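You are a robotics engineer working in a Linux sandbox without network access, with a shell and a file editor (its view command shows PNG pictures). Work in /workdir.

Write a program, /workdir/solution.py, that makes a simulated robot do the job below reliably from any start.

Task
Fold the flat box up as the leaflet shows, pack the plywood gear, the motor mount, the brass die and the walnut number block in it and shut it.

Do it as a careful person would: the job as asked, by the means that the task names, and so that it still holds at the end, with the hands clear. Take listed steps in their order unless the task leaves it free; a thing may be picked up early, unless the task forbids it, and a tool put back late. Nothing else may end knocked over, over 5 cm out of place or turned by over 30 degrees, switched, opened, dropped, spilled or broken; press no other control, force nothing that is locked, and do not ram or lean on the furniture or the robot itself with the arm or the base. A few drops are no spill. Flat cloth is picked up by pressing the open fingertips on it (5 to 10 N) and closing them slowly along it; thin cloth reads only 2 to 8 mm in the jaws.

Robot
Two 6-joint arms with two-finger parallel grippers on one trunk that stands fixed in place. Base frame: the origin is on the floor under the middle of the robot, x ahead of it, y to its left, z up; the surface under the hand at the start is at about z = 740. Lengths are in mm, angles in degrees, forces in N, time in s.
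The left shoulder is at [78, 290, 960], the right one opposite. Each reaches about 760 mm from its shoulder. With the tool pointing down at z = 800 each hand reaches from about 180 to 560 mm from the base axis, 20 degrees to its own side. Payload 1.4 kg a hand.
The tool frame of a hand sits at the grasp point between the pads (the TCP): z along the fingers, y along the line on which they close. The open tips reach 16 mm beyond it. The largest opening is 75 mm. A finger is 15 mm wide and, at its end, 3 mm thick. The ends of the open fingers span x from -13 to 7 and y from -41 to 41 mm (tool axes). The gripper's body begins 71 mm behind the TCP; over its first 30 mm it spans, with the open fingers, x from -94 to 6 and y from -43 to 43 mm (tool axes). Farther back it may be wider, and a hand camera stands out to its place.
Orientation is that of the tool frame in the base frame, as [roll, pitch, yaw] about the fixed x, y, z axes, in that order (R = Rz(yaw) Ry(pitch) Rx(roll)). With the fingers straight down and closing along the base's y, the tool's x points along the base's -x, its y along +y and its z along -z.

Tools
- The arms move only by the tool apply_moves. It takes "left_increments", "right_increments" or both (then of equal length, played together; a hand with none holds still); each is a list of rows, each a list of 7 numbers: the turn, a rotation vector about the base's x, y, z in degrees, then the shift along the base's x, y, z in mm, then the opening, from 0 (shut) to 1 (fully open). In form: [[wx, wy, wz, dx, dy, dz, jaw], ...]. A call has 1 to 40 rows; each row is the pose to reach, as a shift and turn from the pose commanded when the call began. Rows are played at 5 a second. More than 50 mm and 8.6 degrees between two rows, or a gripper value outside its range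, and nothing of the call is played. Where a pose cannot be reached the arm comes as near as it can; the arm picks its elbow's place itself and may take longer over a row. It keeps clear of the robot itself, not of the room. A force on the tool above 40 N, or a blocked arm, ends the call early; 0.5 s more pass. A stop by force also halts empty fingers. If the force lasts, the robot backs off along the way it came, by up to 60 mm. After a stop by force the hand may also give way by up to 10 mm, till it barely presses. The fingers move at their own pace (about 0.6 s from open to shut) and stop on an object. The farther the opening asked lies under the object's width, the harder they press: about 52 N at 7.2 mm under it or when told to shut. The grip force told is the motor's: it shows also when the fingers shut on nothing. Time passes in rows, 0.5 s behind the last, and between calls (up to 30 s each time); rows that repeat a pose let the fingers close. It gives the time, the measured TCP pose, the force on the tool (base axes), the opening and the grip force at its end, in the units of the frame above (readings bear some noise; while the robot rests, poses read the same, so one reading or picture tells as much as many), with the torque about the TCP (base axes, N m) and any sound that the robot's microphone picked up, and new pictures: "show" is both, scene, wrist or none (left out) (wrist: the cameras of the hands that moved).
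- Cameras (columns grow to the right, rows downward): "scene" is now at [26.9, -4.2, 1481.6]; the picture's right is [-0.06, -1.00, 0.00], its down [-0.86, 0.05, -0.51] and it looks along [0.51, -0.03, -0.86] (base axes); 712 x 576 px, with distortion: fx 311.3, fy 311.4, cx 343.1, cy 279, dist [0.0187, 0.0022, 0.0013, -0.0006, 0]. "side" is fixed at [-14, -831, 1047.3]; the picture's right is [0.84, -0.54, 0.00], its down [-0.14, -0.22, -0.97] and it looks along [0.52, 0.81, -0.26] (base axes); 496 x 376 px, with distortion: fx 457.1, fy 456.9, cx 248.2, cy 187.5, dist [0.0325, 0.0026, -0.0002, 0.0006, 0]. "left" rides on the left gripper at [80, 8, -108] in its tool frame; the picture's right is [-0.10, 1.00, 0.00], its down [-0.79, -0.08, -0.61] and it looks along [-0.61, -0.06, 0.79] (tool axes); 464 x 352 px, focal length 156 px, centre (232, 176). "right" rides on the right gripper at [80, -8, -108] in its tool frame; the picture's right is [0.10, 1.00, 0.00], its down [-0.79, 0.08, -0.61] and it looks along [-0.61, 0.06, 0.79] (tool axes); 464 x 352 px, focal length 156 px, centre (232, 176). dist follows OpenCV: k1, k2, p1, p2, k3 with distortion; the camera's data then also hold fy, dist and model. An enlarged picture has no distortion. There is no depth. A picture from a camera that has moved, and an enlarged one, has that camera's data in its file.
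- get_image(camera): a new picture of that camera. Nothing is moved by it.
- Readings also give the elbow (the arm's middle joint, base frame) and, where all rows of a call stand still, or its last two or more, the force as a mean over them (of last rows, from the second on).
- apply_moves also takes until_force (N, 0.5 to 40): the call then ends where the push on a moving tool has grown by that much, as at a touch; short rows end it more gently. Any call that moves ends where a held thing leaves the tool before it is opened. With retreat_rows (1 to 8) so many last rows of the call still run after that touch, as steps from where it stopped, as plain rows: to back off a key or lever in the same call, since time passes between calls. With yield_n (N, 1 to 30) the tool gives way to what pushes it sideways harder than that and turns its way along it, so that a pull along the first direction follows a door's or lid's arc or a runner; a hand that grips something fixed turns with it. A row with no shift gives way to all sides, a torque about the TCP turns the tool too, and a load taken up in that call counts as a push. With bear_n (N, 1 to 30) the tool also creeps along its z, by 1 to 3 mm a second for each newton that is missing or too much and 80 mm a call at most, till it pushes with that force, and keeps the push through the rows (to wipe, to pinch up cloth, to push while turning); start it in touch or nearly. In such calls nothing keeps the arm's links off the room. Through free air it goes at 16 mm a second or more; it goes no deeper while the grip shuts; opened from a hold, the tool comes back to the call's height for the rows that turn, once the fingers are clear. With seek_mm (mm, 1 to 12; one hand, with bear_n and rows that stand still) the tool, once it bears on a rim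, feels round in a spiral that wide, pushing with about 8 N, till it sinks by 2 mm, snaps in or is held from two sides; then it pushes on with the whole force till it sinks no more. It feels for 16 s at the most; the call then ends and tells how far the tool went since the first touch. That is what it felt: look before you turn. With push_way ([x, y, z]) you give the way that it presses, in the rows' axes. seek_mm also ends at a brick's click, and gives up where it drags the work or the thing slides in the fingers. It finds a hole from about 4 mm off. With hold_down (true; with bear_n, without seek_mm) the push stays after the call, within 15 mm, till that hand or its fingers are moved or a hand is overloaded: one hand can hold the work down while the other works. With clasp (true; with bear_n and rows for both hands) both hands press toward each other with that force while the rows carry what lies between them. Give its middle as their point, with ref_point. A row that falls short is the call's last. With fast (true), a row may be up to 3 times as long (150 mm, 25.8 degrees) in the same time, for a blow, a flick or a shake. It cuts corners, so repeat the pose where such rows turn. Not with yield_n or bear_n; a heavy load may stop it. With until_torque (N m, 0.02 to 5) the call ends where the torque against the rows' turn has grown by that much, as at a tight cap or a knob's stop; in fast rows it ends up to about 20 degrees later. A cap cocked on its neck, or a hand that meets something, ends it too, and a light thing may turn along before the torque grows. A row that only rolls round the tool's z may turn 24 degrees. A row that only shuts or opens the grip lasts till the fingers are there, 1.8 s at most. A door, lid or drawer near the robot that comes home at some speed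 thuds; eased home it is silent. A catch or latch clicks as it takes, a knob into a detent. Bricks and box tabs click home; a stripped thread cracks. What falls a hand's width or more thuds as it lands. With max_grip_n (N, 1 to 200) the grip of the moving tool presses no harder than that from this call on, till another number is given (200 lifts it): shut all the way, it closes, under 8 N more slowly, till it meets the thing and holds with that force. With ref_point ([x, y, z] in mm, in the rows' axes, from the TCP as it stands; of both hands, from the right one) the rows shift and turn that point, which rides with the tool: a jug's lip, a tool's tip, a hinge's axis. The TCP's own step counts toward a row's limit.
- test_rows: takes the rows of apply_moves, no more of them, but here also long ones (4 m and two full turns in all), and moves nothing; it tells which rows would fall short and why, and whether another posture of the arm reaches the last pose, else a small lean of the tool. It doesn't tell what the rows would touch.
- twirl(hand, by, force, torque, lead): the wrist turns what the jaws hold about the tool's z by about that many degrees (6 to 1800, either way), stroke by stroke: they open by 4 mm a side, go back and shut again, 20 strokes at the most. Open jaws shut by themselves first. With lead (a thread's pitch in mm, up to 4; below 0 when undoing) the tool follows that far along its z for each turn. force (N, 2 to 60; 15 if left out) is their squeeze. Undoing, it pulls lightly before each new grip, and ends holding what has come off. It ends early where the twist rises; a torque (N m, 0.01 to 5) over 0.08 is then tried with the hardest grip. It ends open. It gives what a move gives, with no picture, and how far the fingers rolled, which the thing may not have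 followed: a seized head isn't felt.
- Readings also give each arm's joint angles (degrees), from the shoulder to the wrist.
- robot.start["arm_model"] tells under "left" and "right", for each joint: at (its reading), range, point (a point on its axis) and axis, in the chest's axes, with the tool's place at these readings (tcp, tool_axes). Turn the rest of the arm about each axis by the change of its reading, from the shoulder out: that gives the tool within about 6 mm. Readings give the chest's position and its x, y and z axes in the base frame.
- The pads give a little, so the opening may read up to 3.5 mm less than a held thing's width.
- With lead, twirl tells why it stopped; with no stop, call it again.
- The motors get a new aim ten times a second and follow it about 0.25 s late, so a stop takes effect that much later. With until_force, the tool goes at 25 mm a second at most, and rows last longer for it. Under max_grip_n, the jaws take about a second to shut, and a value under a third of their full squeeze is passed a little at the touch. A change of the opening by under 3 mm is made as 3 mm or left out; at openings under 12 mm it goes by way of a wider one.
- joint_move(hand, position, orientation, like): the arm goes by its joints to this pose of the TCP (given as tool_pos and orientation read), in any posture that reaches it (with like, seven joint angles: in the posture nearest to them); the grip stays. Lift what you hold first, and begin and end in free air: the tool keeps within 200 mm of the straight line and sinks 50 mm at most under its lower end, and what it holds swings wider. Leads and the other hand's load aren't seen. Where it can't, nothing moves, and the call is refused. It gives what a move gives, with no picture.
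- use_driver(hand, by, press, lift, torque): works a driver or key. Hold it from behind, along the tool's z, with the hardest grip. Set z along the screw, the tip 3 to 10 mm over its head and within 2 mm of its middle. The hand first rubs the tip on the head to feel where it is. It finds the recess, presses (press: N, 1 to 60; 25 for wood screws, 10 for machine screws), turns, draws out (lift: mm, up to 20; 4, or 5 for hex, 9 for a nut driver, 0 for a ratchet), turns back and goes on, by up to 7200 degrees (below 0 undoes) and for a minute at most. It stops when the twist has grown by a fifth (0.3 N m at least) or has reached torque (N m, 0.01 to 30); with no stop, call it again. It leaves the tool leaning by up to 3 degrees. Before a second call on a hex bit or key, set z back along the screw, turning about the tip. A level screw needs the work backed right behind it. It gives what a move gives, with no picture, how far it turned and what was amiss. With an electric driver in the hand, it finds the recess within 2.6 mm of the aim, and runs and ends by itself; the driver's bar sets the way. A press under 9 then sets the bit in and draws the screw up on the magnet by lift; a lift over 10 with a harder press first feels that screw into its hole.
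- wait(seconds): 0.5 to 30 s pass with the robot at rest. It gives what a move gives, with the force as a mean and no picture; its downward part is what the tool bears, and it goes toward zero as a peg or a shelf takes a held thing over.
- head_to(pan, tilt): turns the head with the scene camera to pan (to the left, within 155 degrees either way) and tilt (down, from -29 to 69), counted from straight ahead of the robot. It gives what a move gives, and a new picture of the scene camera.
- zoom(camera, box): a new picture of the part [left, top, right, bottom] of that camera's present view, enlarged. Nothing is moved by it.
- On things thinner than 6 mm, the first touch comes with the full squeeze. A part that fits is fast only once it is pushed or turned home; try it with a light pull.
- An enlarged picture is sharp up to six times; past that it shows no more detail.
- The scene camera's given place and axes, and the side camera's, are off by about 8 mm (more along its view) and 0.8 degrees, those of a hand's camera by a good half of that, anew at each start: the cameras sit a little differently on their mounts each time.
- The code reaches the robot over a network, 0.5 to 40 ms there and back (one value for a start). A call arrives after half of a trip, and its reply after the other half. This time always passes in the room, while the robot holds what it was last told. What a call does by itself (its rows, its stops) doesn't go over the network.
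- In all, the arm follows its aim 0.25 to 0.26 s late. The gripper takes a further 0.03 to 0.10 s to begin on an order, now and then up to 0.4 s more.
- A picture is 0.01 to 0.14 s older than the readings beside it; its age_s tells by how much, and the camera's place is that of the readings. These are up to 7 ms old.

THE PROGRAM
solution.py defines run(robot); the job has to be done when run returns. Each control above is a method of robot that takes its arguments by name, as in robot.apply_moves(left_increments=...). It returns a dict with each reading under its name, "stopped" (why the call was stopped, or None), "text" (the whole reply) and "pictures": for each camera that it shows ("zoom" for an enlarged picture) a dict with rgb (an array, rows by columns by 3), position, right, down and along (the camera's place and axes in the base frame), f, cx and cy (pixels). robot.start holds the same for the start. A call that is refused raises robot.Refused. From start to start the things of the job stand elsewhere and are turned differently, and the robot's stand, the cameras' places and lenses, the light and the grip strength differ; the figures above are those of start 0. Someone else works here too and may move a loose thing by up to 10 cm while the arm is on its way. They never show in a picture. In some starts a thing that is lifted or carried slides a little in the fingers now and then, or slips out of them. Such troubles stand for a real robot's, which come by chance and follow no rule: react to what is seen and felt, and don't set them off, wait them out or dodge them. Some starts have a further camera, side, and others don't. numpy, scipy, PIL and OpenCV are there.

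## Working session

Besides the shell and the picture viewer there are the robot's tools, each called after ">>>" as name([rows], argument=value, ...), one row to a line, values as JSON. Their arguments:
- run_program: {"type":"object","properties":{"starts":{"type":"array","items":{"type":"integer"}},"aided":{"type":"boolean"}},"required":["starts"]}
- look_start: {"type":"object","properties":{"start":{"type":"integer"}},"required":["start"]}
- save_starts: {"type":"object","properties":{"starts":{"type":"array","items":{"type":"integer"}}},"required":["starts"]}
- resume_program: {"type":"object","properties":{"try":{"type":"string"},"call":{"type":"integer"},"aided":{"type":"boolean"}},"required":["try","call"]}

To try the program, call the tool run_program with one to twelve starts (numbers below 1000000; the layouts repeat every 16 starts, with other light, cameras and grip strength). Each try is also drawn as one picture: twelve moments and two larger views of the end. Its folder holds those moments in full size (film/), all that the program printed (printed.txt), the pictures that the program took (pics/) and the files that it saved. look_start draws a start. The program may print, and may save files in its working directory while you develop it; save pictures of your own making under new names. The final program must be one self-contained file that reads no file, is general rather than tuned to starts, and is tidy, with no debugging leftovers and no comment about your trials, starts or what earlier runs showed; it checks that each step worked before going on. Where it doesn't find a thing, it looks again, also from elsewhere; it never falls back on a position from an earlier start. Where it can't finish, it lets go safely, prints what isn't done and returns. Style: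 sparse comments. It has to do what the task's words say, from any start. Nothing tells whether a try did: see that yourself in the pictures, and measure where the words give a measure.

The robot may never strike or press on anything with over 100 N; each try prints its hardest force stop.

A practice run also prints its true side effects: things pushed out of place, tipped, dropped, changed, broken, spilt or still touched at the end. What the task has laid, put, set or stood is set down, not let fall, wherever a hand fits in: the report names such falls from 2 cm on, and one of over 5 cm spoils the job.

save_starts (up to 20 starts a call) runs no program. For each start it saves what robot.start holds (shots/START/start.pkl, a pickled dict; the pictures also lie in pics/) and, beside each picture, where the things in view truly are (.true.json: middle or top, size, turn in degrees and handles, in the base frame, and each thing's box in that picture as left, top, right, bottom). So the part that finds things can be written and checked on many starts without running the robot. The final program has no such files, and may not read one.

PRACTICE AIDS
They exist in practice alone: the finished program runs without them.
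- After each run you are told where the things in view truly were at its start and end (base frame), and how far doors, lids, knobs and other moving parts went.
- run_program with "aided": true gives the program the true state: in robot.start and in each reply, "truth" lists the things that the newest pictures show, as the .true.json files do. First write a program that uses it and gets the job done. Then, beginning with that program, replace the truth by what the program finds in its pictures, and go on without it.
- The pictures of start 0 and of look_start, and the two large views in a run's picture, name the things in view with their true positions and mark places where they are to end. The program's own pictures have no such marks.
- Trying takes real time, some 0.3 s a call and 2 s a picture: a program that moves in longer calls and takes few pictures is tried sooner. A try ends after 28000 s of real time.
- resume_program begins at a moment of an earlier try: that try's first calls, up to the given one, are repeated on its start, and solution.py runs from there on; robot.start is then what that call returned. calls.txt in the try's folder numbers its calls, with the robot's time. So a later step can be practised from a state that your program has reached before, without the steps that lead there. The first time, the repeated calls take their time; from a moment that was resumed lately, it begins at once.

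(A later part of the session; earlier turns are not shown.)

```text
truly, at the start (base frame, mm): flat box middle [261.0, -146.0, 741.0], turned 138.0 degrees; plywood gear middle [512.0, -20.0, 749.0], turned 159.0 degrees; flat box inside top [260.0, -147.0, 743.0], turned 138.0 degrees; motor mount middle [647.0, 228.0, 748.0], turned -50.0 degrees; brass die middle [655.0, 27.0, 748.0], turned 125.0 degrees; walnut number block middle [381.0, 106.0, 749.0], turned 80.0 degrees; flat box left side middle [345.0, -220.0, 741.0], turned to 0.0 degrees (shut 90.0, open 0.0); flat box left front ear middle [416.0, -139.0, 741.0], turned to -0.0 degrees (shut 90.0, open 0.0); flat box front wall middle [332.0, -65.0, 741.0], turned to -0.0 degrees (shut 90.0, open 0.0); flat box wall top middle [352.0, -44.0, 741.0], turned to -0.0 degrees (shut 90.0, open 0.0); flat box inner wall middle [370.0, -22.0, 741.0], turned to -0.0 degrees (shut 90.0, open 0.0); flat box left back ear middle [274.0, -300.0, 741.0], turned to 0.0 degrees (shut 90.0, open 0.0); carriage middle [523.0, 163.0, 754.0], turned -124.0 degrees; flat box back wall middle [190.0, -226.0, 741.0], turned to -0.0 degrees (shut 90.0, open 0.0); flat box right front ear middle [249.0, 9.0, 741.0], turned to -0.0 degrees (shut 90.0, open 0.0); flat box right side middle [177.0, -71.0, 741.0], turned to 0.0 degrees (shut 90.0, open 0.0)
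truly, at the end (base frame, mm): flat box middle [402.0, -21.0, 741.0], turned 166.0 degrees; plywood gear middle [443.0, -7.0, 752.0], turned -175.0 degrees; flat box inside top [402.0, -22.0, 743.0], turned 166.0 degrees; motor mount middle [370.0, 9.0, 751.0], turned -105.0 degrees; brass die middle [359.0, -51.0, 751.0], turned -49.0 degrees; walnut number block middle [431.0, -68.0, 752.0], turned -14.0 degrees; box leaflet middle [446.0, -496.0, 873.0], turned -132.0 degrees; flat box left back ear middle [439.0, -111.0, 767.0], turned to 89.4 degrees (shut 90.0, open 0.0); flat box back wall middle [382.0, -101.0, 767.0], turned to 87.4 degrees (shut 90.0, open 0.0); carriage middle [523.0, 163.0, 754.0], turned -124.0 degrees; flat box right back ear middle [327.0, -82.0, 767.0], turned to 89.6 degrees (shut 90.0, open 0.0); flat box wall top middle [422.0, 55.0, 793.0], turned to 79.4 degrees (shut 90.0, open 0.0); flat box right front ear middle [366.0, 69.0, 767.0], turned to 89.6 degrees (shut 90.0, open 0.0); flat box lid middle [400.0, -28.0, 794.0], turned to 91.1 degrees (shut 90.0, open 0.0); flat box front wall middle [422.0, 59.0, 767.0], turned to 89.5 degrees (shut 90.0, open 0.0); flat box lid flap middle [420.0, 47.0, 775.0], turned to 88.4 degrees (shut 90.0, open 0.0)
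truly, parts that move: flat box left side turns from 90 (shut) to 0 (open) degrees: 0 at the start, 0 to 142.5 on the way, 89.5 at the end; flat box left front ear turns from 90 (shut) to 0 (open) degrees: -0 at the start, -13.2 to 144 on the way, 89.6 at the end; flat box front wall turns from 90 (shut) to 0 (open) degrees: -0 at the start, -0.2 to 91.8 on the way, 89.5 at the end; flat box wall top turns from 90 (shut) to 0 (open) degrees: -0 at the start, -0 to 80.1 on the way, 79.4 at the end; flat box inner wall turns from 90 (shut) to 0 (open) degrees: -0 at the start, -0 to 124 on the way, 99.6 at the end; flat box left back ear turns from 90 (shut) to 0 (open) degrees: 0 at the start, -13.4 to 147 on the way, 89.4 at the end; flat box back wall turns from 90 (shut) to 0 (open) degrees: -0 at the start, -0.3 to 90.5 on the way, 87.4 at the end; flat box right front ear turns from 90 (shut) to 0 (open) degrees: -0 at the start, -5.2 to 147.2 on the way, 89.6 at the end

start 147: the program ran to its end; ended at 1363 s after 635 calls; force stops 0; side effects: none; picture: runs/092_start147/film.png
truly, at the start (base frame, mm): flat box middle [339.0, -207.0, 741.0], turned 147.0 degrees; plywood gear middle [324.0, 53.0, 749.0], turned 179.0 degrees; flat box inside top [338.0, -208.0, 743.0], turned 147.0 degrees; motor mount middle [415.0, 25.0, 748.0], turned -49.0 degrees; brass die middle [557.0, -60.0, 748.0], turned -3.0 degrees; walnut number block middle [527.0, 32.0, 749.0], turned 70.0 degrees; flat box right front ear middle [305.0, -55.0, 741.0], turned to -0.0 degrees (shut 90.0, open 0.0); flat box back wall middle [280.0, -296.0, 741.0], turned to -0.0 degrees (shut 90.0, open 0.0); flat box right side middle [245.0, -145.0, 741.0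], turned to 0.0 degrees (shut 90.0, open 0.0); flat box left side middle [433.0, -268.0, 741.0], turned to 0.0 degrees (shut 90.0, open 0.0); flat box inner wall middle [430.0, -69.0, 741.0], turned to -0.0 degrees (shut 90.0, open 0.0); flat box wall top middle [414.0, -93.0, 741.0], turned to -0.0 degrees (shut 90.0, open 0.0); flat box front wall middle [398.0, -117.0, 741.0], turned to -0.0 degrees (shut 90.0, open 0.0); flat box right back ear middle [187.0, -234.0, 741.0], turned to 0.0 degrees (shut 90.0, open 0.0); flat box left back ear middle [374.0, -357.0, 741.0], turned to 0.0 degrees (shut 90.0, open 0.0); carriage middle [488.0, 127.0, 754.0], turned -124.0 degrees
truly, at the end (base frame, mm): flat box middle [397.0, -47.0, 741.0], turned 170.0 degrees; plywood gear middle [428.0, -93.0, 752.0], turned -76.0 degrees; flat box inside top [397.0, -48.0, 743.0], turned 170.0 degrees; motor mount middle [352.0, -77.0, 751.0], turned 81.0 degrees; brass die middle [433.0, -33.0, 751.0], turned 59.0 degrees; walnut number block middle [373.0, -22.0, 752.0], turned -10.0 degrees; box leaflet middle [525.0, -443.0, 873.0], turned -128.0 degrees; flat box back wall middle [383.0, -128.0, 767.0], turned to 87.4 degrees (shut 90.0, open 0.0); flat box left back ear middle [441.0, -134.0, 767.0], turned to 89.4 degrees (shut 90.0, open 0.0); flat box right back ear middle [327.0, -114.0, 767.0], turned to 89.5 degrees (shut 90.0, open 0.0); flat box lid middle [396.0, -54.0, 794.0], turned to 91.2 degrees (shut 90.0, open 0.0); flat box left lid wing middle [477.0, -64.0, 775.0], turned to 91.1 degrees (shut 90.0, open 0.0); flat box left side middle [482.0, -61.0, 767.0], turned to 89.5 degrees (shut 90.0, open 0.0); flat box right lid wing middle [316.0, -36.0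, 775.0], turned to 92.3 degrees (shut 90.0, open 0.0); flat box right side middle [312.0, -32.0, 767.0], turned to 90.2 degrees (shut 90.0, open 0.0); flat box wall top middle [410.0, 31.0, 793.0], turned to 79.6 degrees (shut 90.0, open 0.0)
truly, parts that move: flat box right front ear turns from 90 (shut) to 0 (open) degrees: -0 at the start, -8.9 to 140.7 on the way, 89.6 at the end; flat box back wall turns from 90 (shut) to 0 (open) degrees: -0 at the start, -0.3 to 90.5 on the way, 87.4 at the end; flat box right side turns from 90 (shut) to 0 (open) degrees: 0 at the start, 0 to 140.5 on the way, 90.2 at the end; flat box left side turns from 90 (shut) to 0 (open) degrees: 0 at the start, 0 to 141.4 on the way, 89.5 at the end; flat box inner wall turns from 90 (shut) to 0 (open) degrees: -0 at the start, -0 to 124.4 on the way, 99.5 at the end; flat box wall top turns from 90 (shut) to 0 (open) degrees: -0 at the start, -0 to 80.2 on the way, 79.6 at the end; flat box front wall turns from 90 (shut) to 0 (open) degrees: -0 at the start, -0.6 to 91.4 on the way, 89.5 at the end; flat box right back ear turns from 90 (shut) to 0 (open) degrees: 0 at the start, -9.1 to 154.1 on the way, 89.5 at the end

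start 149: the program ran to its end; ended at 1233 s after 609 calls; force stops 3, the hardest at 40 N; side effects: none; picture: runs/092_start149/film.png
truly, at the start (base frame, mm): flat box middle [392.0, -136.0, 741.0], turned 124.0 degrees; plywood gear middle [508.0, 93.0, 749.0], turned 35.0 degrees; flat box inside top [390.0, -137.0, 743.0], turned 124.0 degrees; motor mount middle [684.0, 187.0, 748.0], turned 57.0 degrees; brass die middle [739.0, 56.0, 748.0], turned -24.0 degrees; walnut number block middle [600.0, 122.0, 749.0], turned 131.0 degrees; flat box right side middle [329.0, -43.0, 741.0], turned to 0.0 degrees (shut 90.0, open 0.0); flat box right back ear middle [241.0, -102.0, 741.0], turned to 0.0 degrees (shut 90.0, open 0.0); flat box back wall middle [302.0, -195.0, 741.0], turned to -0.0 degrees (shut 90.0, open 0.0); flat box right front ear middle [419.0, 17.0, 741.0], turned to -0.0 degrees (shut 90.0, open 0.0); flat box front wall middle [481.0, -76.0, 741.0], turned to -0.0 degrees (shut 90.0, open 0.0); flat box right lid wing middle [158.0, -169.0, 741.0], turned to 0.0 degrees (shut 90.0, open 0.0); flat box lid middle [218.0, -252.0, 741.0], turned to 0.0 degrees (shut 90.0, open 0.0); flat box left side middle [454.0, -229.0, 741.0], turned to 0.0 degrees (shut 90.0, open 0.0); flat box left back ear middle [365.0, -288.0, 741.0], turned to 0.0 degrees (shut 90.0, open 0.0); flat box wall top middle [505.0, -60.0, 741.0], turned to -0.0 degrees (shut 90.0, open 0.0)
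truly, at the end (base frame, mm): flat box middle [401.0, -14.0, 741.0], turned 170.0 degrees; plywood gear middle [367.0, 19.0, 752.0], turned 66.0 degrees; flat box inside top [401.0, -16.0, 743.0], turned 170.0 degrees; motor mount middle [361.0, -48.0, 751.0], turned -12.0 degrees; brass die middle [430.0, -63.0, 751.0], turned -107.0 degrees; walnut number block middle [442.0, -2.0, 752.0], turned 79.0 degrees; box leaflet middle [546.0, -364.0, 873.0], turned -144.0 degrees; flat box back wall middle [387.0, -96.0, 767.0], turned to 87.6 degrees (shut 90.0, open 0.0); flat box left back ear middle [445.0, -101.0, 767.0], turned to 91.3 degrees (shut 90.0, open 0.0); carriage middle [559.0, 198.0, 754.0], turned -124.0 degrees; flat box right back ear middle [331.0, -81.0, 767.0], turned to 90.1 degrees (shut 90.0, open 0.0); flat box wall top middle [415.0, 63.0, 793.0], turned to 79.2 degrees (shut 90.0, open 0.0); flat box right front ear middle [359.0, 73.0, 767.0], turned to 89.6 degrees (shut 90.0, open 0.0); flat box front wall middle [416.0, 66.0, 767.0], turned to 89.6 degrees (shut 90.0, open 0.0); flat box inner wall middle [415.0, 59.0, 769.0], turned to 99.8 degrees (shut 90.0, open 0.0); flat box lid flap middle [414.0, 55.0, 774.0], turned to 88.1 degrees (shut 90.0, open 0.0)
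truly, parts that move: flat box right side turns from 90 (shut) to 0 (open) degrees: 0 at the start, 0 to 141 on the way, 90.9 at the end; flat box right back ear turns from 90 (shut) to 0 (open) degrees: 0 at the start, -10.3 to 155 on the way, 90.1 at the end; flat box back wall turns from 90 (shut) to 0 (open) degrees: -0 at the start, -1.1 to 90.5 on the way, 87.6 at the end; flat box right front ear turns from 90 (shut) to 0 (open) degrees: -0 at the start, -10 to 147.9 on the way, 89.6 at the end; flat box front wall turns from 90 (shut) to 0 (open) degrees: -0 at the start, -0.2 to 90.6 on the way, 89.6 at the end; flat box right lid wing turns from 90 (shut) to 0 (open) degrees: 0 at the start, 0 to 150.1 on the way, 89.1 at the end; flat box lid turns from 90 (shut) to 0 (open) degrees: 0 at the start, -1.6 to 93.1 on the way, 91.6 at the end; flat box left side turns from 90 (shut) to 0 (open) degrees: 0 at the start, 0 to 141.3 on the way, 89.9 at the end

start 151: the program ran to its end; ended at 1211 s after 570 calls; force stops 0; side effects: none; picture: runs/092_start151/film.png
truly, at the start (base frame, mm): flat box middle [292.0, -309.0, 741.0], turned 115.0 degrees; plywood gear middle [701.0, -64.0, 749.0], turned 42.0 degrees; flat box inside top [290.0, -310.0, 743.0], turned 115.0 degrees; motor mount middle [635.0, -3.0, 748.0], turned 148.0 degrees; brass die middle [562.0, -194.0, 748.0], turned 100.0 degrees; walnut number block middle [604.0, -102.0, 749.0], turned -57.0 degrees; flat box right side middle [245.0, -207.0, 741.0], turned to 0.0 degrees (shut 90.0, open 0.0); flat box front wall middle [389.0, -264.0, 741.0], turned to -0.0 degrees (shut 90.0, open 0.0); flat box right front ear middle [342.0, -163.0, 741.0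], turned to -0.0 degrees (shut 90.0, open 0.0); flat box wall top middle [415.0, -252.0, 741.0], turned to -0.0 degrees (shut 90.0, open 0.0); flat box back wall middle [194.0, -354.0, 741.0], turned to -0.0 degrees (shut 90.0, open 0.0); flat box inner wall middle [441.0, -241.0, 741.0], turned to -0.0 degrees (shut 90.0, open 0.0); flat box right back ear middle [148.0, -252.0, 741.0], turned to 0.0 degrees (shut 90.0, open 0.0); flat box left side middle [338.0, -411.0, 741.0], turned to 0.0 degrees (shut 90.0, open 0.0); flat box left front ear middle [436.0, -366.0, 741.0], turned to -0.0 degrees (shut 90.0, open 0.0); flat box left back ear middle [241.0, -456.0, 741.0], turned to 0.0 degrees (shut 90.0, open 0.0)
truly, at the end (base frame, mm): flat box middle [368.0, -167.0, 741.0], turned 172.0 degrees; plywood gear middle [410.0, -141.0, 752.0], turned 83.0 degrees; flat box inside top [368.0, -169.0, 743.0], turned 172.0 degrees; motor mount middle [333.0, -140.0, 751.0], turned -8.0 degrees; brass die middle [331.0, -199.0, 751.0], turned -8.0 degrees; walnut number block middle [401.0, -210.0, 752.0], turned 83.0 degrees; flat box back wall middle [357.0, -249.0, 767.0], turned to 87.4 degrees (shut 90.0, open 0.0); flat box left back ear middle [415.0, -253.0, 767.0], turned to 89.4 degrees (shut 90.0, open 0.0); flat box lid middle [367.0, -174.0, 794.0], turned to 91.2 degrees (shut 90.0, open 0.0); flat box right back ear middle [300.0, -237.0, 767.0], turned to 89.4 degrees (shut 90.0, open 0.0); flat box left lid wing middle [448.0, -181.0, 775.0], turned to 91.8 degrees (shut 90.0, open 0.0); flat box left side middle [454.0, -179.0, 767.0], turned to 89.5 degrees (shut 90.0, open 0.0); flat box right lid wing middle [287.0, -160.0, 775.0], turned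 to 92.5 degrees (shut 90.0, open 0.0); flat box right side middle [282.0, -156.0, 767.0], turned to 89.5 degrees (shut 90.0, open 0.0); box leaflet middle [593.0, -465.0, 873.0], turned -144.0 degrees; flat box wall top middle [378.0, -89.0, 793.0], turned to 79.2 degrees (shut 90.0, open 0.0)
truly, parts that move: flat box right side turns from 90 (shut) to 0 (open) degrees: 0 at the start, 0 to 135.2 on the way, 89.5 at the end; flat box front wall turns from 90 (shut) to 0 (open) degrees: -0 at the start, -0.9 to 91.1 on the way, 89.5 at the end; flat box right front ear turns from 90 (shut) to 0 (open) degrees: -0 at the start, -1.8 to 147.3 on the way, 89.6 at the end; flat box wall top turns from 90 (shut) to 0 (open) degrees: -0 at the start, -0.1 to 79.9 on the way, 79.2 at the end; flat box back wall turns from 90 (shut) to 0 (open) degrees: -0 at the start, -0.4 to 90.5 on the way, 87.4 at the end; flat box inner wall turns from 90 (shut) to 0 (open) degrees: -0 at the start, -0 to 124.9 on the way, 99.9 at the end; flat box right back ear turns from 90 (shut) to 0 (open) degrees: 0 at the start, -1.7 to 157.4 on the way, 89.4 at the end; flat box left side turns from 90 (shut) to 0 (open) degrees: 0 at the start, 0 to 141.3 on the way, 89.5 at the end

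start 153: the program ran to its end; ended at 1322 s after 642 calls; force stops 0; side effects: none; picture: runs/092_start153/film.png
truly, at the start (base frame, mm): flat box middle [325.0, -293.0, 741.0], turned 150.0 degrees; plywood gear middle [581.0, -71.0, 749.0], turned -157.0 degrees; flat box inside top [324.0, -294.0, 743.0], turned 150.0 degrees; motor mount middle [381.0, 7.0, 748.0], turned 97.0 degrees; brass die middle [502.0, -111.0, 748.0], turned -49.0 degrees; walnut number block middle [472.0, -35.0, 749.0], turned 153.0 degrees; flat box front wall middle [378.0, -199.0, 741.0], turned to -0.0 degrees (shut 90.0, open 0.0); flat box left side middle [422.0, -348.0, 741.0], turned to 0.0 degrees (shut 90.0, open 0.0); flat box wall top middle [392.0, -174.0, 741.0], turned to -0.0 degrees (shut 90.0, open 0.0); flat box right side middle [227.0, -237.0, 741.0], turned to 0.0 degrees (shut 90.0, open 0.0); flat box back wall middle [272.0, -386.0, 741.0], turned to -0.0 degrees (shut 90.0, open 0.0); flat box left front ear middle [475.0, -254.0, 741.0], turned to -0.0 degrees (shut 90.0, open 0.0); flat box inner wall middle [406.0, -150.0, 741.0], turned to -0.0 degrees (shut 90.0, open 0.0); flat box right front ear middle [280.0, -144.0, 741.0], turned to -0.0 degrees (shut 90.0, open 0.0); flat box left back ear middle [370.0, -441.0, 741.0], turned to 0.0 degrees (shut 90.0, open 0.0); flat box right back ear middle [175.0, -330.0, 741.0], turned to 0.0 degrees (shut 90.0, open 0.0)
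truly, at the end (base frame, mm): flat box middle [403.0, -68.0, 741.0], turned -178.0 degrees; plywood gear middle [440.0, -46.0, 752.0], turned 137.0 degrees; flat box inside top [403.0, -69.0, 743.0], turned -178.0 degrees; motor mount middle [370.0, -46.0, 751.0], turned -178.0 degrees; brass die middle [440.0, -99.0, 751.0], turned -39.0 degrees; walnut number block middle [369.0, -108.0, 752.0], turned -88.0 degrees; box leaflet middle [529.0, -495.0, 873.0], turned -122.0 degrees; flat box back wall middle [406.0, -150.0, 767.0], turned to 87.4 degrees (shut 90.0, open 0.0); flat box right back ear middle [348.0, -148.0, 767.0], turned to 89.6 degrees (shut 90.0, open 0.0); flat box left back ear middle [464.0, -144.0, 767.0], turned to 89.4 degrees (shut 90.0, open 0.0); flat box lid middle [403.0, -75.0, 795.0], turned to 90.9 degrees (shut 90.0, open 0.0); flat box right lid wing middle [321.0, -74.0, 775.0], turned to 91.4 degrees (shut 90.0, open 0.0); flat box right side middle [316.0, -71.0, 767.0], turned to 90.0 degrees (shut 90.0, open 0.0); flat box left lid wing middle [485.0, -68.0, 775.0], turned to 90.6 degrees (shut 90.0, open 0.0); flat box left side middle [490.0, -64.0, 767.0], turned to 89.5 degrees (shut 90.0, open 0.0); flat box wall top middle [400.0, 11.0, 793.0], turned to 78.8 degrees (shut 90.0, open 0.0)
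truly, parts that move: flat box front wall turns from 90 (shut) to 0 (open) degrees: -0 at the start, -1.1 to 92.8 on the way, 89.6 at the end; flat box left side turns from 90 (shut) to 0 (open) degrees: 0 at the start, 0 to 141.3 on the way, 89.5 at the end; flat box wall top turns from 90 (shut) to 0 (open) degrees: -0 at the start, -1.4 to 79.6 on the way, 78.8 at the end; flat box right side turns from 90 (shut) to 0 (open) degrees: 0 at the start, 0 to 134.5 on the way, 90 at the end; flat box back wall turns from 90 (shut) to 0 (open) degrees: -0 at the start, -0.3 to 90.5 on the way, 87.4 at the end; flat box left front ear turns from 90 (shut) to 0 (open) degrees: -0 at the start, -10.6 to 147.9 on the way, 89.6 at the end; flat box inner wall turns from 90 (shut) to 0 (open) degrees: -0 at the start, -0.7 to 123.1 on the way, 100.3 at the end; flat box right front ear turns from 90 (shut) to 0 (open) degrees: -0 at the start, -0.6 to 148.5 on the way, 89.6 at the end

start 145: the program ran to its end; ended at 1201 s after 596 calls; force stops 0; side effects: none; picture: runs/092_start145/film.png
truly, at the start (base frame, mm): flat box middle [308.0, 12.0, 741.0], turned 148.0 degrees; plywood gear middle [253.0, 311.0, 749.0], turned 123.0 degrees; flat box inside top [307.0, 10.0, 743.0], turned 148.0 degrees; motor mount middle [359.0, 331.0, 748.0], turned 83.0 degrees; brass die middle [296.0, 526.0, 748.0], turned 19.0 degrees; walnut number block middle [382.0, 502.0, 749.0], turned 118.0 degrees; flat box right side middle [213.0, 71.0, 741.0], turned to 0.0 degrees (shut 90.0, open 0.0); flat box front wall middle [365.0, 102.0, 741.0], turned to -0.0 degrees (shut 90.0, open 0.0); flat box back wall middle [251.0, -79.0, 741.0], turned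 to -0.0 degrees (shut 90.0, open 0.0); flat box right front ear middle [270.0, 162.0, 741.0], turned to -0.0 degrees (shut 90.0, open 0.0); flat box right back ear middle [156.0, -19.0, 741.0], turned to 0.0 degrees (shut 90.0, open 0.0); flat box wall top middle [380.0, 127.0, 741.0], turned to -0.0 degrees (shut 90.0, open 0.0); flat box left side middle [403.0, -48.0, 741.0], turned to -0.0 degrees (shut 90.0, open 0.0); flat box inner wall middle [396.0, 151.0, 741.0], turned to -0.0 degrees (shut 90.0, open 0.0); carriage middle [255.0, 435.0, 754.0], turned -79.0 degrees; flat box left front ear middle [460.0, 43.0, 741.0], turned to -0.0 degrees (shut 90.0, open 0.0)
truly, at the end (base frame, mm): flat box middle [400.0, -44.0, 741.0], turned 177.0 degrees; plywood gear middle [364.0, -20.0, 752.0], turned -39.0 degrees; flat box inside top [400.0, -46.0, 743.0], turned 177.0 degrees; motor mount middle [438.0, -27.0, 751.0], turned -3.0 degrees; brass die middle [364.0, -87.0, 751.0], turned -133.0 degrees; walnut number block middle [423.0, -83.0, 752.0], turned -5.0 degrees; carriage middle [255.0, 435.0, 754.0], turned -79.0 degrees; flat box back wall middle [395.0, -127.0, 767.0], turned to 87.4 degrees (shut 90.0, open 0.0); flat box left back ear middle [454.0, -126.0, 767.0], turned to 89.4 degrees (shut 90.0, open 0.0); flat box right back ear middle [338.0, -119.0, 767.0], turned to 89.4 degrees (shut 90.0, open 0.0); guide rod middle [445.0, -580.0, 809.0], turned -90.0 degrees; flat box lid middle [400.0, -51.0, 794.0], turned to 91.2 degrees (shut 90.0, open 0.0); flat box right lid wing middle [319.0, -43.0, 775.0], turned to 92.9 degrees (shut 90.0, open 0.0); flat box left lid wing middle [481.0, -52.0, 775.0], turned to 92.5 degrees (shut 90.0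, open 0.0); flat box wall top middle [405.0, 34.0, 793.0], turned to 77.6 degrees (shut 90.0, open 0.0); lead screw middle [445.0, -635.0, 816.0], turned -90.0 degrees
truly, parts that move: flat box right side turns from 90 (shut) to 0 (open) degrees: 0 at the start, 0 to 135.4 on the way, 89.8 at the end; flat box front wall turns from 90 (shut) to 0 (open) degrees: -0 at the start, -0.3 to 92.2 on the way, 89.6 at the end; flat box back wall turns from 90 (shut) to 0 (open) degrees: -0 at the start, -0.4 to 90.5 on the way, 87.4 at the end; flat box right front ear turns from 90 (shut) to 0 (open) degrees: -0 at the start, -2 to 147.2 on the way, 89.6 at the end; flat box right back ear turns from 90 (shut) to 0 (open) degrees: 0 at the start, -2 to 151.6 on the way, 89.4 at the end; flat box wall top turns from 90 (shut) to 0 (open) degrees: -0 at the start, -0 to 79.5 on the way, 77.6 at the end; flat box left side turns from 90 (shut) to 0 (open) degrees: -0 at the start, -0 to 141.9 on the way, 89.5 at the end; flat box inner wall turns from 90 (shut) to 0 (open) degrees: -0 at the start, -0.9 to 123.5 on the way, 101.4 at the end
```

```bash
cd /workdir; ls; ls runs | tail -30; cat runs/092_start159/printed.txt; tail -8 runs/092_start159/calls.txt; echo; cat runs/092_start154/printed.txt; tail -8 runs/092_start154/calls.txt; free -g; nproc
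```

```text
dev
dev_bak_058
pics
runs
shots
solution.py
start0
089_start124
089_start125
089_start126
089_start138
090_start128
090_start129
090_start130
090_start131
090_start132
090_start133
090_start135
090_start136
090_start137
090_start139
090_start140
090_start143
091_start128
091_start143
092_start134
092_start141
092_start142
092_start144
092_start145
092_start147
092_start149
092_start151
092_start153
092_start154
092_start156
092_start159
115 261.3 s apply_moves
116 269.9 s apply_moves
117 273.1 s apply_moves
118 275.8 s apply_moves
119 277.4 s apply_moves
120 279.7 s apply_moves
121 279.7 s get_image
122 279.8 s get_image

107 243.5 s apply_moves
108 245.4 s apply_moves
109 247.6 s apply_moves
110 250.4 s apply_moves
111 251.9 s apply_moves
112 254.1 s apply_moves
113 254.2 s get_image
114 254.2 s get_image
               total        used        free      shared  buff/cache   available
Mem:               3           0           3           0           0           3
Swap:              0           0           0
2
```

```bash
cd /workdir/dev; wc -l *.py | tail -60; cat strokes.py
```

```text
    19 ed6.py
    44 ed7.py
     6 edit.py
  2394 final_v1.py
  2444 final_v2.py
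  2464 final_v3.py
  2476 final_v4.py
  2479 final_v5.py
   274 fold.py
    10 g1.py
    12 g2.py
    22 g3.py
    26 g4.py
    10 g5.py
    18 g6.py
    11 g7.py
    11 g8.py
    15 g9.py
    15 h1.py
     8 h2.py
    13 h3.py
    31 h4.py
   108 hooks.py
   102 kin.py
    16 lg.py
    24 lib.py
    13 main.py
    20 maps.py
    26 mkset.py
    96 model.py
   201 motion.py
    33 off.py
    22 olib.py
   354 pack.py
   285 plan.py
    18 planview.py
    33 ps.py
     2 r_all.py
    25 r_push.py
     6 r_res.py
     3 r_short.py
    30 replay.py
     9 see.py
   134 shape.py
     5 sn.py
    30 stress.py
   270 strokes.py
   147 survey.py
     9 t10.py
     6 t2.py
    11 t3.py
    25 t4.py
     9 t5.py
    20 t6.py
    24 t7.py
     8 t8.py
     6 t9.py
   208 vision.py
   273 watch.py
 16409 total


FLAP_LENGTH = {'side+': 50.5, 'side-': 50.5, 'wing+': 42.6, 'wing-': 42.6, 'flap': 42.3, 'top': 56.5}
FLAP_SPOTS = {name: np.linspace(middle - half, middle + half, 5) for name, middle, half in (
    ('side+', 0, 55), ('side-', 0, 55), ('wing+', -224, 26), ('wing-', 224, 26), ('flap', 0, 50), ('top', 0, 44), ('back', 0, 36))}
FLAP_SPOTS['front'] = vec(-56, -49, -42, 42, 49, 56)


def crease_frame(angles, name):
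    """In the box's frame: x along the crease, y outward over the flat panel, z up from its parent."""
    return panel_poses(np.eye(4), angles)[PANELS[name][0]] @ CREASE_FRAMES[name]


def sprung(angle):
    """Where a crease comes to rest after being bent that far."""
    return max(0.55 * (angle - 9), 0)


def rim(name, angle):
    return (rx(angle) @ vec(0, FLAP_LENGTH[name], -CARD / 2))[1:] - (0, CARD / 2)


def fork_stroke(angles, name, rows, changes, touched):
    """The jaws work across a crease. Rows: the inner fingertip's place and height, the hand's inward roll,
    the opening and the downward push."""
    inner, z, roll, opening, press = np.array(rows, float).T[:5]
    along, flip, pitch = np.array([(along, flip, pitch) for along in FLAP_SPOTS[name] for flip in (0, 180)
                                   for pitch in (-24, -12, 0, 12, 24)], float).T[..., None]
    R = turns(0, roll) @ turns(1, pitch) @ turns(2, flip) @ DOWN
    zero = np.zeros(R.shape[:2])
    pin = np.stack([along + zero, inner + zero, CARD / 2 + z + 2.5 * np.maximum(np.sin(np.radians(roll)), 0) + zero], -1)
    middle = np.stack([zero, opening / 2 + zero, 5.5 * np.abs(np.sin(np.radians(pitch))) + zero], -1)
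    T = crease_frame(angles, name) @ tip_poses(R, pin + (turns(0, roll) @ middle[..., None])[..., 0])
    cost = np.abs(pitch[:, 0]) / 3 + np.abs(along[:, 0] - FLAP_SPOTS[name].mean()) / 40
    return Stroke(T, opening, shapes_of(angles, changes), press, touched, cost)


def flap_stroke(angles, name, rows):
    """A fork stroke whose rows end with the flap's angle."""
    return fork_stroke(angles, name, rows, [{name: row[-1]} for row in rows], (name, PANELS[name][0], 'inner'))


def landing(pin, wide, roll, press, angle, high):
    return ([(pin, z, roll, wide, 0, angle) for z in (max(high + 20, 42), 7, 3, 0)]
            + [(pin, 0, roll, wide, press * k, angle) for k in (0.5, 1)])


def prise_stroke(angles, name, most=46):
    """One finger pins the card at the crease, the other grips the flap's edge, and the hand rolls it up."""
    start = angles[name]
    edge = rim(name, start)
    if name == 'top':
        angles = {**angles, 'front_ear+': 110, 'front_ear-': 110}  # they give way to the finger's back
    wide = min(edge[0] + 26, 75)
    rows = landing(edge[0] + (4 if name == 'top' else 8) - wide, wide, -3, 18, start, edge[1])
    for roll in np.r_[-3.2, -3.2, -1.5, -1.5, np.linspace(2, most, int(most / 6.5) + 1), [most] * 4]:
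        rows.append((-10, 0, roll, edge[0] + 9, 18, start + 1.11 * (roll + 3.2)))
    rest = sprung(rows[-1][-1])
    loose = min(FLAP_LENGTH[name] + 28, 75)
    rows += [(-10, 0, most, loose - 6, 14, rest), (-10, 0, most - 6, loose, 6, rest), (-11, 8, most - 12, loose, 0, rest),
             (-11, 26, most / 2, loose, 0, rest), (-11, rim(name, rest)[1] + 26, most / 3, loose, 0, rest)]
    return flap_stroke(angles, name, rows)


def bend_stroke(angles, name, most=34):
    """The jaws close on a raised flap and bend it inward as far as it goes."""
    start = angles[name]
    edge = rim(name, start)
    rows = landing(-20, edge[0] + 27, -3, 16, start, edge[1])
    for angle in np.linspace(start, 90 + most, 11):
        roll = np.interp(angle, (start + 15, 90 + most), (-3, most))
        rows.append((-18, 0, roll, (rx(-roll) @ vec(0, *(rim(name, angle) + (18, 0))))[1] - 2, 16, angle))
    rows += [(-11, 0, most, 9, 8, angle), (-3.5, 0, most, 0, 5, angle), (-3.5, 0, most, 0, 5, angle)]
    rows += [(-3.5, 0, most * 0.75, 22, 8, 105), (-5, 0, most * 0.4, 30, 6, 85), (-12, 8, 6, 34, 0, 85), (-15, 68, 6, 34, 0, 85)]
    return flap_stroke(angles, name, rows)


def overbend_stroke(angles, name, most, last=150):
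    """Where the hand can't roll far: one finger pins the card well inside, and the other's tip presses a steep flap over."""
    start = angles[name]
    edge = rim(name, start)
    pin = max(edge[0] - 68, -48)
    rows = landing(pin, 75, -2, 20, start, edge[1])
    for angle in np.linspace(start, last, 11):
        roll = np.interp(angle, (start, max(start + 20, 110)), (-2, most))
        to_edge = (rx(-roll) @ vec(0, *(rim(name, angle) - (pin, 0))))[1]
        to_face = (CARD - pin * np.sin(np.radians(angle))) / np.sin(np.radians(angle - roll))
        rows.append((pin, 0, roll, max(to_edge, to_face) - np.interp(angle, (110, 150), (2, 5)), 20, angle))
    rows += [rows[-1], (pin, 0, most * 0.75, 55, 10, 100), (pin, 0, most * 0.3, 72, 6, 85), (pin, 8, 4, 72, 0, 85), (pin, 68, 4, 72, 0, 85)]
    return flap_stroke(angles, name, rows)


def carry_stroke(angles, name, roll):
    """The jaws take a standing wall; the four middle rows ride with the box."""
    start, held = angles[name], 90 + roll
    y, z = 24 * np.cos(np.radians(held)), 24 * np.sin(np.radians(held))
    top = rim(name, start)[0]
    wide = abs(top - y) + 36
    apart = (min(y, top) - 18, wide)
    rows = [(apart[0], 74, roll, wide, 0, start), (apart[0], z - wide / 2 * np.sin(np.radians(roll)), roll, wide, 0, start)]
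    rows += [(y, z, roll, 0, 0, held)] * 5
    return flap_stroke(angles, name, rows + rows[1::-1])


def slide_stroke(angles, press=12):
    """The open fingertips press on the base and draw the box along; the four middle rows ride with it."""
    rng, count = np.random.default_rng(2), 600
    pitch, spots = rng.uniform(-35, 35, count), rng.uniform(-50, 50, (count, 2))
    R = turns(2, rng.uniform(0, 360, count)) @ turns(1, pitch) @ DOWN
    T = tip_poses(R, np.c_[spots, CARD / 2 + 5.5 * np.abs(np.sin(np.radians(pitch)))])
    T = np.stack([hover(T, 80), lifted(T, 6 * UP)] + [T] * 5 + [lifted(T, 6 * UP), hover(T, 80)], 1)
    return Stroke(T, 70, shapes_of(angles, [{}]), [0, 0] + [press] * 5 + [0, 0], ('base',), np.abs(pitch) / 8 + np.hypot(*spots.T) / 40)


def behind_wall(front, fold, distance):
    """A fingertip behind the rolled wall, this far along it from its foot, with the other finger backing the front wall.
    Gives that fingertip's place and height, the hand's roll, the opening, the front wall's angle and the fold."""
    slopes = front + vec(0, rolled(front, fold)['top'], fold)
    lengths = np.clip(distance - vec(0, 51, 58), 0, (51, 7, 99))
    slope = slopes[lengths > 0][-1]
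    y, z = lengths @ turns(0, slopes)[:, 1:, 1] - np.interp(slope, (90, 130), (4, 1.4)) * rx(slope)[1:, 2]
    backing = np.interp(fold, (90, 125), (37, 43))
    across = 1.4 + backing * np.cos(np.radians(front)) + np.interp(fold, (150, 180), (3, 0)) - y
    roll = np.clip(-np.degrees(np.arctan2(z - backing, across)), -50, 2) if distance > 51 else -50
    opening = max(across / np.cos(np.radians(roll)), min(z - backing, 41) / 0.77) * (distance > 51)
    return y, z - CARD / 2, roll, opening, front, fold


def roll_rows(front, fold):
    """The shut fingers get under the raised edge, lift it till the front wall stays off the table, and then raise that.
    One climbs over its top and folds the rest over the ears, with the front wall let back a little lest it jam between
    the sides. The jaws pinch the two walls, and they open wide to leave them."""
    edge, least = max(behind_wall(front, fold, 107)[0], 55), max(fold, 40)
    rows = [(edge + y, z, -50, 0, front, fold) for y, z in ((30, 75), (12, 22), (5, 3))]
    if front < 14:
        rows += [(y, z, -50, 0, max(front, angle), least) for y, z, angle in (
            (min(edge, 80), 3, 0), (65, 4, 2), (62, 16, 14), (56, 27, 26), (47, 38, 40), (58, 19, 18), (60, 4, 14))]
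    rows += [(y, 3, -50, 0, max(front, 14), least) for y in (52, 43)]
    rows += [(*behind_wall(angle, least, 40)[:4], max(front, angle), least) for angle in (26, 42, 58, 74, 88)]
    rows += [behind_wall(88, least, distance) for distance in (50, 60, 73, 86)]
    rows += [behind_wall(np.interp(angle, (60, 95, 125, 180), (88, 83, 83, 90)), angle, np.interp(angle, (130, 180), (90, 93)))
             for angle in (56, 72, 88, 104, 120, 135, 150, 165, 180) if angle > min(least, 140)]
    y, z, roll, opening = rows[-1][:4]
    return rows + [(y + (opening - 75) / 2, height, roll, 75, 90, 180) for height in (z + 3, 72)]


def roll_strokes(angles):
    """One hand rolls the wall while the other pins the base; that one then presses on the wall's top."""
    rows = roll_rows(angles['front'], angles['top'] + angles['inner'])
    changes = [rolled(*row[4:]) for row in rows]
    work = fork_stroke(angles, 'front', [(*row[:4], 0) for row in rows], changes, ROLL + FRONT_EARS)
    R = leanings(35, 2500, 3)[0]
    R = R[np.abs(R[:, 1, 1]) > 0.75]
    spots = np.c_[np.full(len(R), 77), np.resize((-68, -62, -54, 54, 62, 68), len(R)), 56 - lowest_tip(R)]
    T = tip_poses(R, spots)
    press = Stroke(np.stack([lifted(T, 25 * UP), T], 1), 0, shapes_of(angles, changes[-1:]), [0, 25], ROLL + FRONT_EARS,
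                   15 * (1 + R[:, 2, 2]) + 25 * np.abs(R[:, 0, 2] - 0.2))
    return work, hold_stroke(work, (-50, -40), (-25, 40), press=20), press


def lowest_tip(R):
    return (SHUT_FINGERS[:8] @ np.swapaxes(R, -1, -2))[..., 2].min(1)


def against(panel, name, spot, R, sign):
    """Poses of the shut fingers as they touch a panel with their tips over a spot, pushing along its normal
    times sign; and where on the panel they touch."""
    local = np.swapaxes(panel[..., :3, :3], -1, -2) @ R
    points = SHUT_FINGERS @ np.swapaxes(local, -1, -2)
    low, high = PANEL_BOUNDS[name]
    flat = points[..., :2] + spot[..., None, :]
    depth = np.where(((flat > low[:2] - 1) & (flat < high[:2] + 1)).all(-1), sign * points[..., 2], -9)
    share = np.exp(depth - depth.max(-1, keepdims=True))
    tip = np.concatenate([np.broadcast_to(spot, depth.shape[:-1] + (2,)), -sign * (depth.max(-1, keepdims=True) + CARD / 2)], -1)
    return panel @ tip_poses(local, tip), (flat * share[..., None]).sum(-2) / share.sum(-1)[..., None]


def sweep_stroke(angles, name, spots, changes, back, badness, follow=(0,), tilt=50, away=None):
    """The shut fingers push a panel from behind through these changes of the angles, and leave it as it springs back."""
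    shapes = shapes_of(angles, [changes[0]] * 2 + changes + [back] * 3)
    panel, rng = shapes[name], np.random.default_rng(1)
    R = leanings(tilt, 1000)[0]
    spot, share = np.array(spots, float)[rng.integers(len(spots), size=len(R))], rng.choice(follow, len(R))
    turned = np.cumsum([vec(0, 0, 0)] + [rotvec(b[:3, :3] @ a[:3, :3].T) for a, b in zip(panel, panel[1:])], 0)
    turned -= turned[2:-3].mean(0)
    along = Rotation.from_rotvec(np.radians(share[:, None, None] * turned).reshape(-1, 3)).as_matrix()
    T, touch = against(panel, name, spot[:, None], along.reshape(len(R), -1, 3, 3) @ R[:, None], 1)
    for i, off in ((0, 8), (1, 8), (-2, 6), (-1, 6)):
        T[:, i] = lifted(T[:, i], -off * panel[i, :3, 2])
    T[:, [0, -1]] = lifted(T[:, [0, -1]], away) if away else hover(T[:, [0, -1]], 90)
    cost = badness(touch[:, 2:-3]) + 6 * (1 + R[:, 2, 2])
    return Stroke(T[cost < 20], 0, shapes, 0, (name,), cost[cost < 20])


def hold_stroke(work, low, high, press=18):
    """The shut fingers pin the base, clear of the box all through the work."""
    R = leanings(45, 900, 2)[0]
    T = against(np.eye(4), 'base', np.random.default_rng(3).uniform(low, high, (len(R), 2)), R, -1)[0]
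    picks = np.linspace(0, len(work.opening) - 4, 4).astype(int)
    T = np.stack([hover(T, 90), lifted(T, 6 * UP)] + [T] * len(picks), 1)
    shapes = {key: states[np.r_[0, 0, picks]] for key, states in work.shapes.items()}
    return Stroke(T, 0, shapes, [0, 0, 0] + [press] * (len(picks) - 1), ('base',), 10 * (1 + R[:, 2, 2]))


def ear_strokes(angles, name, most):
    """An ear is pushed low and far from its crease, or its side wall gives way first."""
    e, s = (1 if 'front' in name else -1), (1 if name[-1] == '+' else -1)
    spots = [(e * u, s * v) for u in (120, 126) for v in (98, 106, 114)]
    steps = np.linspace(angles[name], most, int((most - angles[name]) / 14) + 2)
    wall = PANELS[name][0]
    upright = np.interp(steps, (0, 70), (angles[wall], min(angles[wall] + 7, 91)))

    def badness(touch):
        lever, height = np.abs(touch[..., 0]) - 78.5, np.abs(touch[..., 1]) - 86.5
        lean = ((0.45 * steps + 5) * np.cos(np.radians(steps)) * height / lever).max(1)
        return np.maximum(lean - 8, 0) ** 2 / 8 + np.maximum(38 - lever.min(1), 0) / 2

    work = sweep_stroke(angles, name, spots, [{name: a, wall: b} for a, b in zip(steps, upright)], {name: sprung(most) + 3}, badness, (0, 0.25, 0.5), 40)
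    return work, hold_stroke(work, (-65, -65), (65, 65))


def lift_strokes(angles, last_roll):
    """The jaws take the lid's flap and draw the back wall up by it, far enough for a finger to get underneath.
    That opens the flap, so they bend it inward again as they let the lid down."""
    start, most, rows, changes = angles['back'] + angles['lid'], 58 + 0.6 * angles['back'], [], []
    first, low = start + min(angles['flap'], 86) - 90, sprung(most) - 4
    loose = min(low - 8, last_roll)
    states = [(start, first, opening, away) for opening, away in ((34, 60), (34, 0), (0, 0), (0, 0))]
    states += [(slope, roll, 0, 0) for slope, roll in np.linspace((start, first), (most, last_roll), 5)[1:]]
    for slope, roll, opening, away in states + [(low, last_roll, 0, 0), (low, loose, 0, 0), (low, loose, 34, 0), (low, loose, 34, 45)]:
        changes.append({'back': 0.9 * slope, 'lid': 0.1 * slope, 'flap': 90 + roll - slope})
        tip = 51.2 * rx(0.9 * slope)[1:, 1] + 153 * rx(slope)[1:, 1] + rx(roll)[1:, 1:] @ (-opening / 2, 14 + away)
        rows.append((*tip, roll, opening, 0))
    work = fork_stroke(angles, 'back', rows, changes, ('lid', 'flap'))
    return work, hold_stroke(work, (-55, -45), (-10, 45))


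def back_strokes(angles):
    changes = [{'back': back, 'lid': lid} for back, lid in np.linspace((angles['back'], angles['lid']), (91, max(angles['lid'], 14)), 7)]
    work = sweep_stroke(angles, 'lid', [(-266, v) for v in (-25, 0, 25)], changes, {'back': 48, 'lid': angles['lid']},
                        lambda touch: np.zeros(len(touch)), (0, 0.25, 0.5), 55, (-40, 0, 0))
    work.T[:, :2] = lifted(work.T[:, :2], 4 * UP)  # tips that lead the way dig in if they graze the table
    return work, hold_stroke(work, (-15, -45), (35, 45))


def lid_strokes(angles):
    """One hand sweeps the lid over. The other holds the box by its front wall and then tucks the flap in."""
    back, lid, flap = angles['back'], angles['lid'], min(angles['flap'], 86)
    rows = [(back + (91 - back) * k, lid + max(10 - lid, 0) * k, flap, np.interp(k, (0.6, 1), (135, 110)))
            for k in (0, 0, 0, 0.25, 0.5, 0.75, 1)]
    rows += [(91, max(a, lid), flap, 90) for a in (24, 38, 52)] + [(91, 64, flap, 90)] * 3
    rows += [(91, a, tuck, 90) for a, tuck in ((64, 110), (69, 110), (74, 110), (79, 104), (79, 95), (84, 90), (90, 90), (90, 90))]
    shapes = shapes_of(angles, [dict(zip(('back', 'lid', 'flap'), row)) for row in rows])
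    R, rng = leanings(55, 1200)[0], np.random.default_rng(1)
    across = rng.uniform(-30, 30, (len(R), 1))
    spots = lambda u: np.stack(np.broadcast_arrays(u, across), -1)
    T, touch = against(shapes['lid'], 'lid', spots(-132.7 - np.array(rows)[:, 3]), R[:, None], 1)
    T[:, :2] = lifted(T[:, :2], -12 * shapes['lid'][0, :3, 2])
    T[:, 0], T[:, -1] = lifted(T[:, 0], (-35, 0, 10)), lifted(T[:, -1], 50 * UP)
    cost = np.abs(touch[:, 7:, 0] + 222.7).max(1) / 2 + 6 * (1 + R[:, 2, 2]) + np.abs(across[:, 0]) / 15
    sweep = Stroke(T[cost < 12], 0, shapes, 0, ('lid', 'flap'), cost[cost < 12])
    T = tip_poses(R, np.c_[np.full(len(R), 78.5), across, 53 - lowest_tip(R)])[:, None].repeat(len(rows), 1)
    depth = np.array([28, 28, 28, 27, 16])
    T[:, 12:17], touch = against(shapes['flap'][12:17], 'flap', spots(-285.7 - depth), R[:, None], 1)
    T[:, 12] = lifted(T[:, 12], (18, 0, 0))
    for i, base, shift in ((0, 2, (10, 0, 45)), (1, 2, (0, 0, 6)), (11, 2, (33, 0, 14)), (17, 2, (12, 0, 16)), (np.s_[18:], [2], (45, 0, 45))):
        T[:, i] = lifted(T[:, base], shift)
    cost = np.abs(touch[..., 0] + 285.7 + depth).max(1) / 2 + 6 * (1 + R[:, 2, 2]) + np.abs(across[:, 0]) / 15
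    press = np.where(np.abs(np.arange(len(rows)) - 6.5) < 4, 10, 0)
    return sweep, Stroke(T[cost < 12], 0, shapes, press, ('front', 'top', 'inner', 'flap'), cost[cost < 12])
```

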